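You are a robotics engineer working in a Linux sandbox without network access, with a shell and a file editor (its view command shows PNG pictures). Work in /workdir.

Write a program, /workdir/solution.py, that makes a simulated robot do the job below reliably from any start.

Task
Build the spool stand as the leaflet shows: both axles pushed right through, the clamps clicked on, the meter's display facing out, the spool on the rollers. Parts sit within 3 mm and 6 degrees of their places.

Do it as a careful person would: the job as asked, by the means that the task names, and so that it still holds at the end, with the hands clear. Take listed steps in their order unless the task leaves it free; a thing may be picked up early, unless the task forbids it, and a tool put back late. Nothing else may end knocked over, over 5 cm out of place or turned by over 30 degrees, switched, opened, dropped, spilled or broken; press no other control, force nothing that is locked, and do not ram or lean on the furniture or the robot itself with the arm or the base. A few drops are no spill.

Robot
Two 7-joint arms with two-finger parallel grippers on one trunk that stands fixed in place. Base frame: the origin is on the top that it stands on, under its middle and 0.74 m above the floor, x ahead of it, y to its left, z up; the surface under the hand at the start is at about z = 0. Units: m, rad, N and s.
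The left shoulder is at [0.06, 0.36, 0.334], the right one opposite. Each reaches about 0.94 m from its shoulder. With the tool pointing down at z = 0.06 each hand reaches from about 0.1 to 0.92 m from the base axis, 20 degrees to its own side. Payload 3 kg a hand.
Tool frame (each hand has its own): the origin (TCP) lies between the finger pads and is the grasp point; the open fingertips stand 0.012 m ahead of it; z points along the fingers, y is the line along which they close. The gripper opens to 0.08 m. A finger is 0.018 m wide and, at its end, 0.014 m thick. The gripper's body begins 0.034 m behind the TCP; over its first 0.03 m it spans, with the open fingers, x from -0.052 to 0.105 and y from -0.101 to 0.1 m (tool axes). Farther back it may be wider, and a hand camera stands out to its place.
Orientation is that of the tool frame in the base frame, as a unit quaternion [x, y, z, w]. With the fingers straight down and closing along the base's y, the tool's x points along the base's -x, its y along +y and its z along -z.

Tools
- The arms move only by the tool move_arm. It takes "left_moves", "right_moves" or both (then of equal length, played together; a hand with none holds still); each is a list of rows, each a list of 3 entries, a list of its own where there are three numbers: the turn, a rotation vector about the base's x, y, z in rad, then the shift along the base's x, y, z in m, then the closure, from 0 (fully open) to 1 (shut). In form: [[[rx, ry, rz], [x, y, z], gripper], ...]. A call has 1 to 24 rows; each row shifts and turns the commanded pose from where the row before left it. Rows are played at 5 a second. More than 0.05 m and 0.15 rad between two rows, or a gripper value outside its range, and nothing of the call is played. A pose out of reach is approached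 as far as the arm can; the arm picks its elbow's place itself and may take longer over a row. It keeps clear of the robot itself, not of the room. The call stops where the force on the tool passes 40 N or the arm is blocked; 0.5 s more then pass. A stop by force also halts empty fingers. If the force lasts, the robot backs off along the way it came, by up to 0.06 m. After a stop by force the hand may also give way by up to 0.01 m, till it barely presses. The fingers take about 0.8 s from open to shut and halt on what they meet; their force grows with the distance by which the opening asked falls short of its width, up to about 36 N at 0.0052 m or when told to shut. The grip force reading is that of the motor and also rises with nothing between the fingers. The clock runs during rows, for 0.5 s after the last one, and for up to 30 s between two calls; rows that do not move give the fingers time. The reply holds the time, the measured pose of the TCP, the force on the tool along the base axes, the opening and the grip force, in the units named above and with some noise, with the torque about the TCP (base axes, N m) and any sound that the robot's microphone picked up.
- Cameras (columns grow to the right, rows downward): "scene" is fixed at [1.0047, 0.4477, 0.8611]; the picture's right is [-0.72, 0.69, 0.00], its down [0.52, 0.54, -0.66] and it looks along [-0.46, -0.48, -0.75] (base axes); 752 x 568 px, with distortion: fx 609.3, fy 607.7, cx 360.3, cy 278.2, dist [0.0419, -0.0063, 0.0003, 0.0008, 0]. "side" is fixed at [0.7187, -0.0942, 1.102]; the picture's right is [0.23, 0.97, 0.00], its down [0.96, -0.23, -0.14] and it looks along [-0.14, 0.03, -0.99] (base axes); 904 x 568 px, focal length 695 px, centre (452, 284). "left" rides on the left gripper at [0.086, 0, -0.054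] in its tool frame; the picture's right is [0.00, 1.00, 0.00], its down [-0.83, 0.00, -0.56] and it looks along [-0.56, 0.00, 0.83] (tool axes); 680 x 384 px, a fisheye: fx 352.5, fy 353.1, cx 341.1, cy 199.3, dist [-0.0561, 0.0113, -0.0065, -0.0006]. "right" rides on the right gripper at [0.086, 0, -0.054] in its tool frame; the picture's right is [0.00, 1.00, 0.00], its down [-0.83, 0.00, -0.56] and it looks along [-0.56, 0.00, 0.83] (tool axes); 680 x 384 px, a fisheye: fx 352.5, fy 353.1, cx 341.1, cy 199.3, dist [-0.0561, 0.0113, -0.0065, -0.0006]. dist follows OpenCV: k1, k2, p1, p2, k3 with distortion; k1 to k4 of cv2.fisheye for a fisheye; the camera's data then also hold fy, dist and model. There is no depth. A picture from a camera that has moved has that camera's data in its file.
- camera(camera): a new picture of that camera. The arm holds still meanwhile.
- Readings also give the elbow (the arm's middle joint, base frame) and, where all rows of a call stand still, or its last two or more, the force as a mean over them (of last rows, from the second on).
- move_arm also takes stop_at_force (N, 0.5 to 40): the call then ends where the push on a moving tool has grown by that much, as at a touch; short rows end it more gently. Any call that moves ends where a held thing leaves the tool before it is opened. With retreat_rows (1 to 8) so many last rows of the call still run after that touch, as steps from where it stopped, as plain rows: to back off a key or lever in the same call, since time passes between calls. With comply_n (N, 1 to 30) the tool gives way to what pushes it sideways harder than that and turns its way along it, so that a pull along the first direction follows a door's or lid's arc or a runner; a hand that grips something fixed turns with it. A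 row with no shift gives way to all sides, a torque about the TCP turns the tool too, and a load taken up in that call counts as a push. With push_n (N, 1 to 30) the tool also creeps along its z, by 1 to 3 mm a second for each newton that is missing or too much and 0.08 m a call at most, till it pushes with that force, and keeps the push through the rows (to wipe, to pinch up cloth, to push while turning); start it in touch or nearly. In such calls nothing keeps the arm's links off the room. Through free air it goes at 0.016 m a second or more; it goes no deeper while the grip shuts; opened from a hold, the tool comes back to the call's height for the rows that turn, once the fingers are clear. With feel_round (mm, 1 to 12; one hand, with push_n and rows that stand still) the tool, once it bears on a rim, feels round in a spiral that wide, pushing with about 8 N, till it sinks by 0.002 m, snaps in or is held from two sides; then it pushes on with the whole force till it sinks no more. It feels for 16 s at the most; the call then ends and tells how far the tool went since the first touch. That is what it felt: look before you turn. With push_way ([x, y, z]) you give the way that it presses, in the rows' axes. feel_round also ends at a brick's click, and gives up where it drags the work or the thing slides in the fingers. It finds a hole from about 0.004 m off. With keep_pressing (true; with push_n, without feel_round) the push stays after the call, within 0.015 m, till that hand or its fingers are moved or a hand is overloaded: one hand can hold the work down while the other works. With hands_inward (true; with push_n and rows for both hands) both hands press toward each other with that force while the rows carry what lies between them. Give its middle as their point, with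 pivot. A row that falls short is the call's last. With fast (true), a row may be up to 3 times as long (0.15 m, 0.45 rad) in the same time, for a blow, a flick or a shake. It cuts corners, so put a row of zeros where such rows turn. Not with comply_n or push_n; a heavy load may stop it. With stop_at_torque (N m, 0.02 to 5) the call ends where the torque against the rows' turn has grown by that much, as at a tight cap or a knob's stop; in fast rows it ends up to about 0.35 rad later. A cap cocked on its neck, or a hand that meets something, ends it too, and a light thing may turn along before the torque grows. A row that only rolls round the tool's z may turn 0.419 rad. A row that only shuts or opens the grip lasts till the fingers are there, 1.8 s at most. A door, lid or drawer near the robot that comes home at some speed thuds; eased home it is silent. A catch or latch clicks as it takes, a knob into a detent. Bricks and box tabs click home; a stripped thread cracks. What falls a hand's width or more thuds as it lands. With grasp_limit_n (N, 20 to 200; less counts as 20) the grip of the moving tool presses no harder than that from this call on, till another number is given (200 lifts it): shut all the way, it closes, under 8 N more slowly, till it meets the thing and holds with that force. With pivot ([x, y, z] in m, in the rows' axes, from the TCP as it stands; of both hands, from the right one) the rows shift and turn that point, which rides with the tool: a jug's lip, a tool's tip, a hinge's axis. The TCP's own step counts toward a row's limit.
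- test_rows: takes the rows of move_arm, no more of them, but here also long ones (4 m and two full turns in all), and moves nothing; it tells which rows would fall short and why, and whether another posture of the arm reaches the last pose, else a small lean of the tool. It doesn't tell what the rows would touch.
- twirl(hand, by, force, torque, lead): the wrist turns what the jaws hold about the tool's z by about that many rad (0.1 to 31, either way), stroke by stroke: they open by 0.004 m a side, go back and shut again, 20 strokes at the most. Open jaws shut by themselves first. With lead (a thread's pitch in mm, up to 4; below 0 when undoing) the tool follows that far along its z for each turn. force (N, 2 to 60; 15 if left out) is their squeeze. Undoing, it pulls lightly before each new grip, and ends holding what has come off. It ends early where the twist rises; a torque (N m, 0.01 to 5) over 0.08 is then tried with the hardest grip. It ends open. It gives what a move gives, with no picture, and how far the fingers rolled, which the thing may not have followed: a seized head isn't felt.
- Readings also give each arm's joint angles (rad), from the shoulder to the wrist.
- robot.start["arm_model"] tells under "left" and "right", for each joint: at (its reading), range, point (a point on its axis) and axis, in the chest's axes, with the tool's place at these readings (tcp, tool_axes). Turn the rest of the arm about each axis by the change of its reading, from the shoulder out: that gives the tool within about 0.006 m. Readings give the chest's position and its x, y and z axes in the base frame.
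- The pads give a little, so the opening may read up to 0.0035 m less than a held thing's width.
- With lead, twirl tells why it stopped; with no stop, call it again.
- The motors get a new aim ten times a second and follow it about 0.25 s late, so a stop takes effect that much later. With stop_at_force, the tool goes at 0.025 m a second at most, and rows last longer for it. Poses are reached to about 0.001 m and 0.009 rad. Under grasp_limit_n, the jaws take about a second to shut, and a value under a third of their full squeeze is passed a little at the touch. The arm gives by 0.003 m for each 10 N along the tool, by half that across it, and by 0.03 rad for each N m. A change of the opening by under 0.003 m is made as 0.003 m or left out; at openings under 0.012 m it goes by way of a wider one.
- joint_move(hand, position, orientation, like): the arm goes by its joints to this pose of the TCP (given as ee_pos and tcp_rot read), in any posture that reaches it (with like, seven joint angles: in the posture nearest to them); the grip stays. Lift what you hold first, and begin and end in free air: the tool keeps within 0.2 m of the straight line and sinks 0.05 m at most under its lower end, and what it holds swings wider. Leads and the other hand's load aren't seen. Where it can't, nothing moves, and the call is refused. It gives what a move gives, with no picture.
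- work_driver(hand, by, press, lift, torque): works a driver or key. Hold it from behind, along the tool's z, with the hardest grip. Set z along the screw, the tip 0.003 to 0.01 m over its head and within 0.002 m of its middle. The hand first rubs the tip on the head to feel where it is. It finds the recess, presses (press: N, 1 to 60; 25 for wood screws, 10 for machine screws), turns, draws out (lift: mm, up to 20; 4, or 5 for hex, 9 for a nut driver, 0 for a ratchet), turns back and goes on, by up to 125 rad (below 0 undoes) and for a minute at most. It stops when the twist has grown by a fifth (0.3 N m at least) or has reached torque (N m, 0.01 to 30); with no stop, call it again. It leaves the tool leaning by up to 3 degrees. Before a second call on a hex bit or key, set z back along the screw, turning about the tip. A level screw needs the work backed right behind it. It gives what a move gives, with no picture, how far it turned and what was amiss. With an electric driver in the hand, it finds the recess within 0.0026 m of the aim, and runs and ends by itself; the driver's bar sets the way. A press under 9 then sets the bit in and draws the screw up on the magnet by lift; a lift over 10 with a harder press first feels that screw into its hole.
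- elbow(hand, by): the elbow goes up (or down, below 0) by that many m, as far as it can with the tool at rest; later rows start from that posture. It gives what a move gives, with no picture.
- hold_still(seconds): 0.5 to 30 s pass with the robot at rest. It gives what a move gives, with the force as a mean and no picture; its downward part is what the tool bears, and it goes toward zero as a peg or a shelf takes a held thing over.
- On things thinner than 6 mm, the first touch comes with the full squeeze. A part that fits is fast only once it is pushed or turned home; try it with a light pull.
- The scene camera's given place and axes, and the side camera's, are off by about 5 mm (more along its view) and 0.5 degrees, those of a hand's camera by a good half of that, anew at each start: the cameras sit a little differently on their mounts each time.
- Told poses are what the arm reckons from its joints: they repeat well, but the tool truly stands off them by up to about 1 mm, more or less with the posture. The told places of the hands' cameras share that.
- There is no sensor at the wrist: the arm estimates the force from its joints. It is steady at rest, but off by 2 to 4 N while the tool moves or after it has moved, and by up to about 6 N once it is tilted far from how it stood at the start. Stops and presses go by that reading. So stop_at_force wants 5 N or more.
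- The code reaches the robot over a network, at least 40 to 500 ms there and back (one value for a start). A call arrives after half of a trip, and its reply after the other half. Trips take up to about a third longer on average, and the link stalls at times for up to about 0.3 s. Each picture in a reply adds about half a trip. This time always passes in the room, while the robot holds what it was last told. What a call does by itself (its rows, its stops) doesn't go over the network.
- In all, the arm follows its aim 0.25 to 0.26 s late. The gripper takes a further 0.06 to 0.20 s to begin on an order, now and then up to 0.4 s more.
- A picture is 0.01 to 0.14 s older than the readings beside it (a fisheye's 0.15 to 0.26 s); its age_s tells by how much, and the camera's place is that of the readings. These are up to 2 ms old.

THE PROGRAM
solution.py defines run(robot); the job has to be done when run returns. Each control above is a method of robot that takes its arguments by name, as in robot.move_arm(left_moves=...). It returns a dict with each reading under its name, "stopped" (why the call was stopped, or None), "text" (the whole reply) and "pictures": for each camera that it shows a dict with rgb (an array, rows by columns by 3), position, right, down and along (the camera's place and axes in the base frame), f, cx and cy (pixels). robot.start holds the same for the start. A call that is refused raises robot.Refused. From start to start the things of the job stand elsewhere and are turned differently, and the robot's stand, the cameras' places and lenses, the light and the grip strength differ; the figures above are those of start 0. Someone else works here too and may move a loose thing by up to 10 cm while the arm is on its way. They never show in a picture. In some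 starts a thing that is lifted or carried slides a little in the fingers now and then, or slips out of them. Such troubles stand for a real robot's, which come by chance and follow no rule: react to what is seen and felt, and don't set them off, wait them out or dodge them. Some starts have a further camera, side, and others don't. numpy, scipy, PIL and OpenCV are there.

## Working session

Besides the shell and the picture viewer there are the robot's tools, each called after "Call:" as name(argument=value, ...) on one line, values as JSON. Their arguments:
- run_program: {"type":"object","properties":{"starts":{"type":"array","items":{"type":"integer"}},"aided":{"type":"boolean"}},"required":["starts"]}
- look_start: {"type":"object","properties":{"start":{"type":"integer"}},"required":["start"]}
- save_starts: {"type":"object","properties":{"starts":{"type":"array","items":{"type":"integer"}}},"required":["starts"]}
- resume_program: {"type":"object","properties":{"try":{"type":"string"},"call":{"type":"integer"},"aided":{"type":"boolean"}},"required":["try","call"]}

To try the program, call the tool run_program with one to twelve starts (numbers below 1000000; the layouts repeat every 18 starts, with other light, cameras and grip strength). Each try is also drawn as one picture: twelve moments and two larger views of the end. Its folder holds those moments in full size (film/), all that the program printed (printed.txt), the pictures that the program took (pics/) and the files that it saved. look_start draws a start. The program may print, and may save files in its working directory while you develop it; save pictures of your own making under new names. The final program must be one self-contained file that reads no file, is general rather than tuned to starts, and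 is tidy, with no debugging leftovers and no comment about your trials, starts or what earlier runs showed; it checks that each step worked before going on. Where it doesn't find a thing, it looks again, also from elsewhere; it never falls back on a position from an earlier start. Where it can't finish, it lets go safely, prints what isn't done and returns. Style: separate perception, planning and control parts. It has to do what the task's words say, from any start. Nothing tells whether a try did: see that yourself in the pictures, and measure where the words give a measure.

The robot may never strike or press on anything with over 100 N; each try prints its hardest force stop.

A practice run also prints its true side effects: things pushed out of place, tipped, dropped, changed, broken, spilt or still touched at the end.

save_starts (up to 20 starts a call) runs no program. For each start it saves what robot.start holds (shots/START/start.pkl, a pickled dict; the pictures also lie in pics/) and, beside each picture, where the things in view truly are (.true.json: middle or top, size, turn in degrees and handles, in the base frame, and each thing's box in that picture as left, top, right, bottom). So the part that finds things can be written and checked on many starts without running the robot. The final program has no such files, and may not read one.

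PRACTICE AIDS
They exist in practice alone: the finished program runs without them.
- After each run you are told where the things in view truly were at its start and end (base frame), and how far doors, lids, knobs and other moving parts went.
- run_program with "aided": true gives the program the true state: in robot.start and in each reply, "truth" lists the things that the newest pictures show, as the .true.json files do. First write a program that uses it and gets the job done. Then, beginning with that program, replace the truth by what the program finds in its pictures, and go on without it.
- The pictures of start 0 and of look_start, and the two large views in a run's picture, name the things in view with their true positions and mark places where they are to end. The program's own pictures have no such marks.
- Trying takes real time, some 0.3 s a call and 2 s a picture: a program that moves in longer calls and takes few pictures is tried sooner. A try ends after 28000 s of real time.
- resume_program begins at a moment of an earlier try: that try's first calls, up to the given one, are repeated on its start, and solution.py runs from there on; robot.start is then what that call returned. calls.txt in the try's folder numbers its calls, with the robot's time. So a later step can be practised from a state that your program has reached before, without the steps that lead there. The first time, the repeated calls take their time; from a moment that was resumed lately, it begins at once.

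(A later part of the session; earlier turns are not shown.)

View /tmp/s.png

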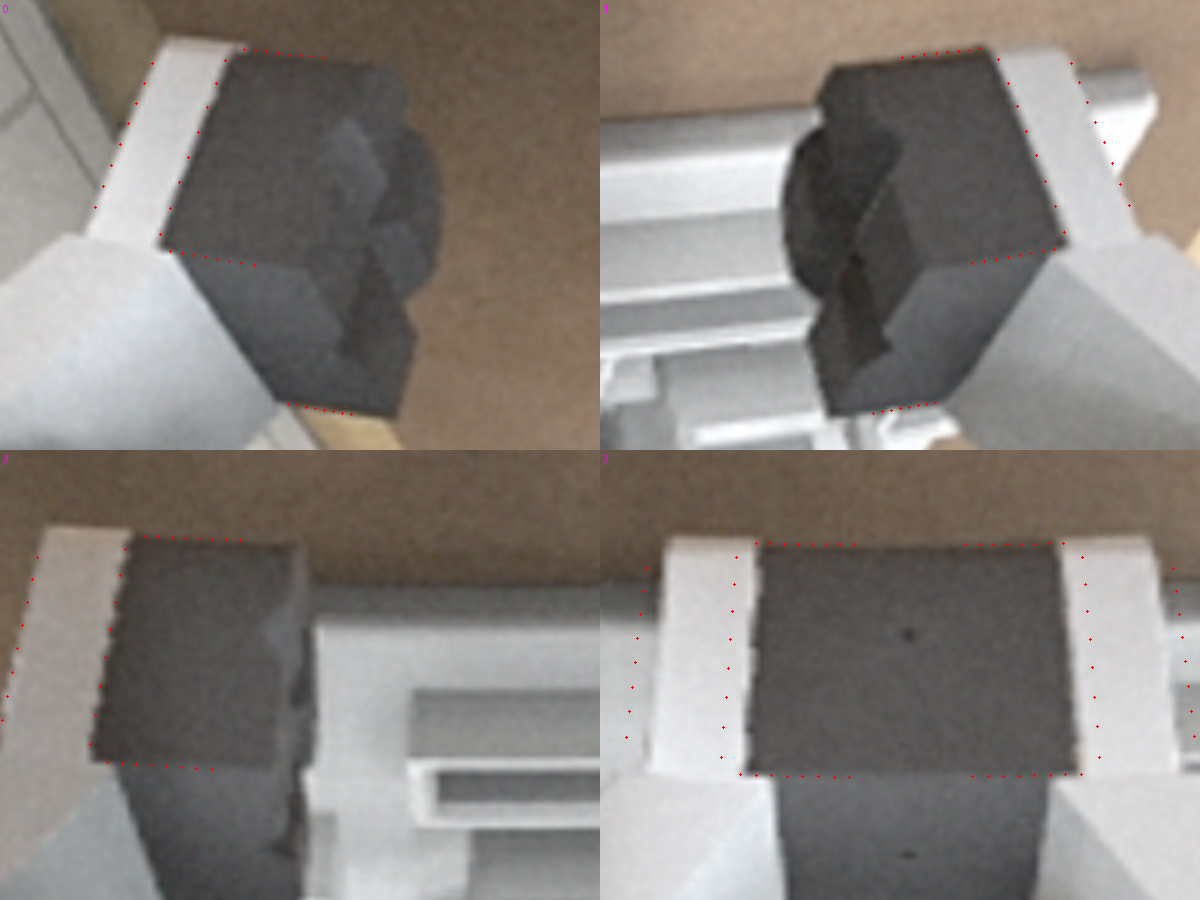

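```bash
cd /workdir && ls -la . src dev runs
```

```text
.:
total 48
drwxr-xr-x  8 agent agent 4096 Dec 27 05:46 .
drwxr-xr-x 22 root  root  4096 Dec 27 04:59 ..
drwxr-xr-x  2 agent agent 4096 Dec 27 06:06 dev
drwxr-xr-x  2 agent agent 4096 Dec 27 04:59 pics
drwxr-xr-x 14 agent agent 4096 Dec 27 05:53 runs
drwxr-xr-x 28 agent agent 4096 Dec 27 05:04 shots
-rw-r--r--  1 agent agent 6635 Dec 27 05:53 solution.py
drwxr-xr-x  2 agent agent 4096 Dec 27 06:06 src
drwxr-xr-x  3 agent agent 4096 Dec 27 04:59 start0

dev:
total 76
drwxr-xr-x 2 agent agent 4096 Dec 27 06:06 .
drwxr-xr-x 8 agent agent 4096 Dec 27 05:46 ..
-rw-r--r-- 1 agent agent 1947 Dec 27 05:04 cam.py
-rw-r--r-- 1 agent agent 1067 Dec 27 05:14 dim_base.py
-rw-r--r-- 1 agent agent 3004 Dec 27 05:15 dim_parts.py
-rw-r--r-- 1 agent agent 3786 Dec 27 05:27 exp1.py
-rw-r--r-- 1 agent agent 1171 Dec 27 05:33 exp2.py
-rw-r--r-- 1 agent agent  926 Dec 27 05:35 exp3.py
-rw-r--r-- 1 agent agent  682 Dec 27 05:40 exp4.py
-rw-r--r-- 1 agent agent  857 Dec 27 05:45 exp5.py
-rw-r--r-- 1 agent agent  787 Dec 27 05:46 exp6.py
-rw-r--r-- 1 agent agent 2415 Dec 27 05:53 exp7.py
-rw-r--r-- 1 agent agent 1922 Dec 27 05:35 explib.py
-rw-r--r-- 1 agent agent 6227 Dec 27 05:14 fitdim.py
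-rw-r--r-- 1 agent agent 1818 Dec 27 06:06 load.py
-rw-r--r-- 1 agent agent 2298 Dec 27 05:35 mini.py
-rwxr-xr-x 1 agent agent  196 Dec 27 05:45 mk.sh
-rw-r--r-- 1 agent agent  705 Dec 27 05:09 sheet.py

runs:
total 56
drwxr-xr-x 14 agent agent 4096 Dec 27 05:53 .
drwxr-xr-x  8 agent agent 4096 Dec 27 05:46 ..
drwxr-xr-x  4 agent agent 4096 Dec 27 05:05 003_start0
drwxr-xr-x  4 agent agent 4096 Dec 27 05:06 004_start0
drwxr-xr-x  4 agent agent 4096 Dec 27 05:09 005_start0
drwxr-xr-x  4 agent agent 4096 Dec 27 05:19 006_start0
drwxr-xr-x  4 agent agent 4096 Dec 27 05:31 007_start0
drwxr-xr-x  4 agent agent 4096 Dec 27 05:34 008_start0
drwxr-xr-x  4 agent agent 4096 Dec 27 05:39 009_start0
drwxr-xr-x  4 agent agent 4096 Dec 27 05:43 010_start0
drwxr-xr-x  4 agent agent 4096 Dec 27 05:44 011_start0
drwxr-xr-x  4 agent agent 4096 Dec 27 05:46 012_start0
drwxr-xr-x  4 agent agent 4096 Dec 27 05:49 013_start0
drwxr-xr-x  4 agent agent 4096 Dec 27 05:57 014_start0

src:
total 28
drwxr-xr-x 2 agent agent 4096 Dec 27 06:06 .
drwxr-xr-x 8 agent agent 4096 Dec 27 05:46 ..
-rw-r--r-- 1 agent agent 9874 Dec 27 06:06 10_geometry.py
-rw-r--r-- 1 agent agent 7225 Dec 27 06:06 30_camera.py
```

```bash
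cd /workdir && cat src/10_geometry.py src/30_camera.py dev/load.py
```

```text
"""Builds the spool stand from the kit on the bench, in the order of its leaflet.

Parts: geometry, the kit's description, perception, planning, control and the job itself.
Poses are 4 x 4 matrices and lengths are in metres, but shapes are written in millimetres.
"""
import itertools
from dataclasses import dataclass, field
from functools import cached_property, lru_cache

import cv2
import numpy as np
from scipy.ndimage import gaussian_filter1d
from scipy.spatial.transform import Rotation

MM = 1e-3
DEG = np.pi / 180
X, Y, Z = np.eye(3)
SIGNS = (-1, 1)


class Trouble(Exception):
    """A step did not work."""


# ---------------------------------------------------------------------------------------------
# Geometry
# ---------------------------------------------------------------------------------------------

def turn(vector):
    """The rotation matrix of a rotation vector."""
    return Rotation.from_rotvec(vector).as_matrix()


def turn_between(start, end):
    """The rotation vector, in outer axes, that takes the axes of one pose to those of another."""
    return Rotation.from_matrix(end[:3, :3] @ start[:3, :3].T).as_rotvec()


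def swing(start, end):
    """The shortest rotation vector that takes one unit vector to another."""
    axis = np.cross(start, end)
    return axis / (np.linalg.norm(axis) + 1e-12) * np.arctan2(np.linalg.norm(axis), start @ end)


def make_pose(position=(0, 0, 0), rotation=None):
    pose = np.eye(4)
    pose[:3, 3] = position
    if rotation is not None:
        pose[:3, :3] = rotation
    return pose


def invert(pose):
    return make_pose(-pose[:3, :3].T @ pose[:3, 3], pose[:3, :3].T)


def carry(pose, points):
    """Points given in a pose's frame, in the outer frame."""
    return np.asarray(points) @ pose[:3, :3].T + pose[:3, 3]


def moved(pose, shift=(0, 0, 0), rotation=(0, 0, 0), about=None):
    """A pose turned about a point (its origin by default) and shifted, all in outer axes."""
    about = pose[:3, 3] if about is None else about
    matrix = turn(rotation)
    return make_pose(about + matrix @ (pose[:3, 3] - about) + shift, matrix @ pose[:3, :3])


def distance(first, second):
    return float(np.linalg.norm(first[:3, 3] - second[:3, 3]))


def angle(first, second):
    return float(np.linalg.norm(turn_between(first, second)))


def box(x0, x1, y0, y1, z0, z1):
    """A solid, as (axis, centre, half size); a box has no axis."""
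    low, high = np.array([x0, y0, z0]) * MM, np.array([x1, y1, z1]) * MM
    return -1, (low + high) / 2, np.abs(high - low) / 2


def cylinder(axis, radius, start, end, centre=(0, 0, 0)):
    centre, half = np.array(centre, float), np.full(3, float(radius))
    centre[axis], half[axis] = (start + end) / 2, abs(end - start) / 2
    return axis, centre * MM, half * MM


def tray(x, y, half_x, half_y, wall, z0, z1):
    """Four walls round an opening."""
    return ([box(x - half_x - wall, x + half_x + wall, y + s * half_y, y + s * (half_y + wall), z0, z1)
             for s in SIGNS]
            + [box(x + s * half_x, x + s * (half_x + wall), y - half_y, y + half_y, z0, z1) for s in SIGNS])


class Shape:
    """A union of boxes and cylinders, given by colour, whose edges are sampled every `step` mm."""

    def __init__(self, step=2.0, **by_colour):
        solids = [solid for group in by_colour.values() for solid in group]
        self.colours = [colour for colour, group in by_colour.items() for _ in group]
        self.axes, self.centres, self.halves = (np.array(column) for column in zip(*solids))
        self.step = step * MM
        self.cylinders = [(j, axis, [k for k in range(3) if k != axis])
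                          for j, axis in enumerate(self.axes) if axis >= 0]
        self.corners = [self._corners(*solid) for solid in solids]
        self.wires = [self._wire(*solid) for solid in solids]
        self.low, self.high = (self.centres - self.halves).min(0), (self.centres + self.halves).max(0)
        self.middle, self.radius = (self.low + self.high) / 2, np.linalg.norm(self.high - self.low) / 2

    @staticmethod
    def _corners(axis, centre, half):
        if axis < 0:
            return centre + half * np.array(list(itertools.product(SIGNS, repeat=3)))
        ring = [(end, np.cos(t), np.sin(t)) for end in SIGNS for t in np.arange(24) * np.pi / 12]
        return centre + half * np.roll(ring, axis, axis=1)

    def _wire(self, axis, centre, half):
        """Points all along one solid's edges, and round its side if it is a cylinder."""
        spans = [np.linspace(-1, 1, int(2 * h / self.step) + 2) for h in half]
        if axis < 0:
            unit = [np.roll([(t, a, b) for t in spans[k] for a in SIGNS for b in SIGNS], k, axis=1) for k in range(3)]
            return centre + half * np.vstack(unit)
        ring = [(along, np.cos(t), np.sin(t)) for along in spans[axis] for t in np.arange(24) * np.pi / 12]
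        return centre + half * np.roll(ring, axis, axis=1)

    def _along(self, half):
        count = max(1, int((2 * half - 1.5 * MM) / self.step))
        return ((np.arange(count) + 0.5) / count * 2 - 1) * max(0, 1 - 0.75 * MM / half)

    @cached_property
    def creases(self):
        """Points and tangents of the edges of the union."""
        rows = []
        for axis, centre, half in zip(self.axes, self.centres, self.halves):
            if axis >= 0:
                count = int(9 * half[axis - 1] / self.step)
                for end, t in itertools.product(SIGNS, np.arange(count) * 2 * np.pi / count):
                    rows.append((centre + half * np.roll((end, np.cos(t), np.sin(t)), axis),
                                 np.roll((0, -np.sin(t), np.cos(t)), axis), np.roll(X, axis)))
                continue
            for k in np.flatnonzero(half > 1.4 * MM):
                for t, a, b in itertools.product(self._along(half[k]), SIGNS, SIGNS):
                    rows.append((centre + half * np.roll((t, a, b), k), np.roll(X, k), np.roll(Y, k)))
        points, tangents, sides = np.array(rows).transpose(1, 0, 2)
        filled = sum(self.distance(points + 0.05 * MM * (a * sides + b * np.cross(tangents, sides))) < 0
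                     for a in SIGNS for b in SIGNS)
        return points[filled % 2 == 1], tangents[filled % 2 == 1]

    def edges(self, eye):
        """Points and tangents of the creases and of the cylinders' limbs that are in sight of a point."""
        points, tangents = ([part] for part in self.creases)
        for j, axis, _ in self.cylinders:
            _, u, v = np.roll(eye - self.centres[j], -axis)
            spread = np.arccos(min(1.0, self.halves[j, axis - 1] / np.hypot(u, v)))
            limbs = [(along, np.cos(t), np.sin(t)) for along in self._along(self.halves[j, axis])
                     for t in np.arctan2(v, u) + spread * np.array(SIGNS)]
            points.append(self.centres[j] + self.halves[j] * np.roll(limbs, axis, axis=1))
            tangents.append(np.tile(np.roll(X, axis), (len(limbs), 1)))
        points, tangents = np.vstack(points), np.vstack(tangents)
        seen = self.entries(eye, points, -0.15 * MM).min(1) >= 1
        return points[seen], tangents[seen]

    def distance(self, points):
        """Signed distance of points from the surface."""
        offsets = points[:, None] - self.centres
        excess = np.abs(offsets) - self.halves
        for j, _, across in self.cylinders:
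            excess[:, j, across[0]] = np.linalg.norm(offsets[:, j, across], axis=1) - self.halves[j, across[0]]
            excess[:, j, across[1]] = -1
        return (np.linalg.norm(np.maximum(excess, 0), axis=2) + np.minimum(excess.max(2), 0)).min(1)

    def entries(self, eye, points, margin):
        """At what share of the way from the eye to each point each solid, grown by a margin, is entered."""
        halves = np.maximum(self.halves + margin, 1e-5)
        origin, ray = (eye - self.centres) / halves, (points - eye)[:, None] / halves + 1e-12
        first, second = (-1 - origin) / ray, (1 - origin) / ray
        enter, leave = np.minimum(first, second).max(2), np.maximum(first, second).min(2)
        for j, _, across in self.cylinders:
            start, way = origin[j, across], ray[:, j, across]
            a, b = (way ** 2).sum(1), way @ start
            root = np.sqrt(np.maximum(b * b - a * (start @ start - 1), 0))
            enter[:, j] = np.maximum(enter[:, j], (-b - root) / a)
            leave[:, j] = np.minimum(leave[:, j], (-b + root) / a)
        return np.where((enter < leave) & (leave > 0), enter, np.inf)


@dataclass(eq=False)
class Body:
    """A shape at a pose."""
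    shape: Shape
    pose: np.ndarray

    @property
    def middle(self):
        return carry(self.pose, self.shape.middle)

    @property
    def corners(self):
        return carry(self.pose, np.vstack(self.shape.corners))

    @property
    def wire(self):
        return carry(self.pose, np.vstack(self.shape.wires))

    def entries(self, eye, points, margin=0.0):
        inverse = invert(self.pose)
        return self.shape.entries(carry(inverse, eye), carry(inverse, points), margin)

    def gap_to_points(self, points, limit):
        """The least distance to any of the points, or the limit if that is less."""
        points = carry(invert(self.pose), points)
        near = points[((points > self.shape.low - limit) & (points < self.shape.high + limit)).all(1)]
        return min(limit, self.shape.distance(near).min()) if len(near) else limit

    def gap(self, others, limit):
        """The least distance to any of the other bodies, or the limit if that is less."""
        wire = self.wire
        for other in others:
            if np.linalg.norm(other.middle - self.middle) < other.shape.radius + self.shape.radius + limit:
                limit = other.gap_to_points(wire, limit)
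                limit = self.gap_to_points(other.wire, limit)
        return limit


# ---------------------------------------------------------------------------------------------
# Perception: pictures and edge fitting
# ---------------------------------------------------------------------------------------------

class Picture:
    """A picture with its camera's pose and lens, and the bodies that ride in front of that camera."""

    def __init__(self, data, mount=np.eye(4), screens=()):
        self.rgb = np.asarray(data["rgb"], np.float32)
        axes = Rotation.from_matrix(np.column_stack([data["right"], data["down"], data["along"]])).as_matrix()
        self.pose = make_pose(data["position"], axes) @ mount
        self.eye = self.pose[:3, 3]
        self.size = np.array(self.rgb.shape[1::-1])
        self.focal = np.array([data["f"], data.get("fy", data["f"])])
        self.centre = np.array([data["cx"], data["cy"]])
        self.fisheye = data.get("model") == "fisheye"
        self.dist = np.array(data.get("dist", np.zeros(5)), float)
        self.screens = list(screens)

    def project(self, points):
        """The pixels of points; those outside the lens's field come out far off the picture."""
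        x, y, z = np.moveaxis((points - self.eye) @ self.pose[:3, :3], -1, 0)
        off_axis = np.arctan2(np.hypot(x, y), z)
        if self.fisheye:
            scale = off_axis * np.polyval([*self.dist[::-1], 1], off_axis ** 2) / (np.hypot(x, y) + 1e-12)
            u, v = x * scale, y * scale
        else:
            k1, k2, p1, p2, k3 = self.dist
            x, y = x / np.maximum(z, 1e-6), y / np.maximum(z, 1e-6)
            square = x * x + y * y
            scale = np.polyval([k3, k2, k1, 1], square)
            u = x * scale + 2 * p1 * x * y + p2 * (square + 2 * x * x)
            v = y * scale + 2 * p2 * x * y + p1 * (square + 2 * y * y)
        pixels = np.stack([u, v], -1) * self.focal + self.centre
        return np.where(off_axis[..., None] < (1.06 if self.fisheye else 0.85), pixels, -1000.0)

    def inside(self, pixels, border):
        return ((pixels > border) & (pixels < self.size - 1 - border)).all(-1)

    def shows(self, points, others):
        """Which points are in the picture with nothing in front of them."""
        shown = self.inside(self.project(points), 5)
        for body in (*self.screens, *others):
            if shown.any():
                shown[shown] = body.entries(self.eye, points[shown], 0.5 * MM).min(1) >= 1
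        return shown


def sample(image, pixels, outside=None):
    """An image's values at a grid of pixels; off the image, those of its border or the value given."""
    pixels = pixels.astype(np.float32)
    mode = cv2.BORDER_REPLICATE if outside is None else cv2.BORDER_CONSTANT
    return cv2.remap(image, pixels[..., 0], pixels[..., 1], cv2.INTER_LINEAR, borderMode=mode,
                     borderValue=(outside or 0,) * 4)


def find_steps(picture, pixels, normals, reach):
    """The offsets and weights of the clearest steps in colour along a line through each pixel."""
    pitch = 1 / 3
    offsets = np.arange(-reach - 2, reach + 2, pitch)
    lines = pixels[:, None] + offsets[:, None] * normals[:, None]
    tangents = normals[:, None, ::-1] * (1, -1)
    colours = sum(sample(picture.rgb, lines + side * tangents) for side in (-2, -1, 0, 1, 2)) / 5
    slope = np.linalg.norm(gaussian_filter1d(colours, 0.7 / pitch, axis=1, order=1), axis=2) / pitch
    before, here, after = slope[:, :-2], slope[:, 1:-1], slope[:, 2:]
    contrast = np.maximum(here - 2.5, 0) / (colours[:, 1:-1].mean(2) + 40)
    weights = np.where((here >= before) & (here > after), contrast / (contrast + 0.06), 0)
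    places = offsets[1:-1] + pitch * np.clip((before - after) / (2 * (before - 2 * here + after) - 1e-9), -1, 1)
    best = np.argsort(-weights, axis=1)[:, :3 + int(reach / 4)]
    return np.take_along_axis(places, best, 1), np.take_along_axis(weights, best, 1)


def visible_edges(picture, body, others, frame, most):
    """Pixels on a body's edges, their normals, and how they move along these as the body moves in a frame."""
    points, tangents = body.shape.edges(carry(invert(body.pose), picture.eye))
    points, tangents = carry(body.pose, points), tangents @ body.pose[:3, :3].T
    along = (picture.project(points + 0.1 * MM * tangents) - picture.project(points)) / 0.1
    length = np.linalg.norm(along, axis=1)
    chosen = np.flatnonzero(picture.shows(points, others) & (length > 0.3) & (length < 50))
    chosen = chosen[np.linspace(0, len(chosen) - 1, min(most, len(chosen))).astype(int)]
    points, normals = points[chosen], along[chosen, ::-1] * (1, -1) / length[chosen, None]
    pixels = picture.project(points)
    slopes = np.column_stack([((picture.project(points + 1e-6 * axis) - pixels) * normals).sum(1) / 1e-6
                              for axis in frame[:3, :3].T])
    return pixels, normals, np.hstack([slopes, np.cross(carry(invert(frame), points), slopes)])


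def fit_edges(body, pictures, others, spread, frame=None):
    """Lays a body's edges on those in the pictures; gives its pose and the share of its edges found.

    `spread` tells how far (mm along, then degrees about the axes of `frame`) the body may be from its
    pose. The search starts from many poses within that, and then narrows in on the best of them.
    """
    frame = make_pose(body.middle) if frame is None else frame
    spread = np.array(spread) * np.repeat([MM, DEG], 3)
    random = np.random.default_rng(0)
    change, found = np.zeros(6), 0.0

    def changed():
        return frame @ make_pose(change[:3], turn(change[3:])) @ invert(frame) @ body.pose

    for starts, share, most in ((120, 1.0, 160), (30, 0.25, 300), (1, 0.0, 700), (1, 0.0, 700)):
        views = [visible_edges(picture, Body(body.shape, changed()), others, frame, most) for picture in pictures]
        slopes = np.vstack([view[2] for view in views]) * spread
        if len(slopes) < 12:
            return changed(), 0.0
        scatter = share * np.sqrt((slopes ** 2).sum(1).mean())
        steps = [find_steps(picture, *view[:2], np.clip(3 * scatter, 4, 48))
                 for picture, view in zip(pictures, views) if len(view[0])]
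        places, weights = (np.vstack(column).astype(np.float32) for column in zip(*steps))
        tries = random.normal(0, 1.2 * share, (starts, 6))
        tries[0] = 0
        trust = min(0.6, 150 / len(slopes))
        for width in np.geomspace(np.clip(scatter / 2.5, 1, 6), 1.2 if starts > 1 else 0.7, 7):
            misses = places - (tries @ slopes.T).astype(np.float32)[..., None]
            pulls = weights * np.exp(-0.5 * (misses / np.float32(width)) ** 2)
            total = pulls.sum(2)
            weighted = (trust / width * total / (total + 0.3))[..., None] * slopes
            pull = np.einsum("kmi,km->ki", weighted, (pulls * misses).sum(2) / (total + 1e-9))
            pull -= tries + change / spread
            tries += np.linalg.solve(weighted.transpose(0, 2, 1) @ slopes + np.eye(6), pull[..., None])[..., 0]
        best = np.argmax(pulls.max(2).mean(1) - 0.004 * ((tries + change / spread) ** 2).sum(1))
        change += tries[best] * spread
        found = ((np.abs(misses[best]) < 1.2) & (weights > 0.25)).any(1).mean()
    return changed(), found
"""exec all src files into a namespace: from load import *"""
import glob, pickle, sys, time, json
sys.path.insert(0,'/workdir/dev')
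for _f in sorted(glob.glob('/workdir/src/*.py')): exec(compile(open(_f).read(),_f,'exec'),globals())
from PIL import Image, ImageDraw
np.set_printoptions(precision=2,suppress=True,linewidth=200)
def start(n): return pickle.load(open(f'/workdir/shots/{n}/start.pkl','rb'))
STARTS=[*range(20),21,24,34,1000,5003,77777]
def sheet(ims,cols,path='/tmp/s.png',labels=None):
    h=max(i.shape[0] for i in ims); w=max(i.shape[1] for i in ims); rows=(len(ims)+cols-1)//cols
    o=Image.new('RGB',(w*cols,h*rows)); d=ImageDraw.Draw(o)
    for k,i in enumerate(ims):
        o.paste(Image.fromarray(np.ascontiguousarray(i.astype(np.uint8))),((k%cols)*w,(k//cols)*h))
        d.text(((k%cols)*w+3,(k//cols)*h+3),str(labels[k]) if labels else str(k),fill=(255,0,255))
    o.save(path)
def overlay(pic,bodies,others=(),centre=None,w=680,h=384,z=1.0,gam=0.75):
    u0=pic.size/2 if centre is None else (pic.project(np.array(centre)) if len(centre)==3 else np.array(centre))
    M=np.array([[z,0,w/2-u0[0]*z],[0,z,h/2-u0[1]*z]])
    im=cv2.warpAffine(pic.rgb,M,(w,h),flags=cv2.INTER_CUBIC); im=(255*(np.clip(im,0,255)/255)**gam).astype(np.uint8)
    for b in bodies:
        px,_,_=visible_edges(pic,b,[o for o in (*others,*bodies) if o is not b],np.eye(4),5000)
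        for q in (px-u0)*z+[w/2,h/2]:
            if z>1.5: cv2.circle(im,(int(round(q[0])),int(round(q[1]))),1,(255,0,0),-1)
            elif 0<=q[0]<w-1 and 0<=q[1]<h-1: im[int(round(q[1])),int(round(q[0]))]=(255,0,0)
    return im
def tool_pose(r,side): return make_pose(r[side+'_ee_pos'],Rotation.from_quat(r[side+'_tcp_rot']).as_matrix())
def six(p): return np.r_[p[:3,3]*1000,Rotation.from_matrix(p[:3,:3]).as_rotvec(degrees=True)]
```

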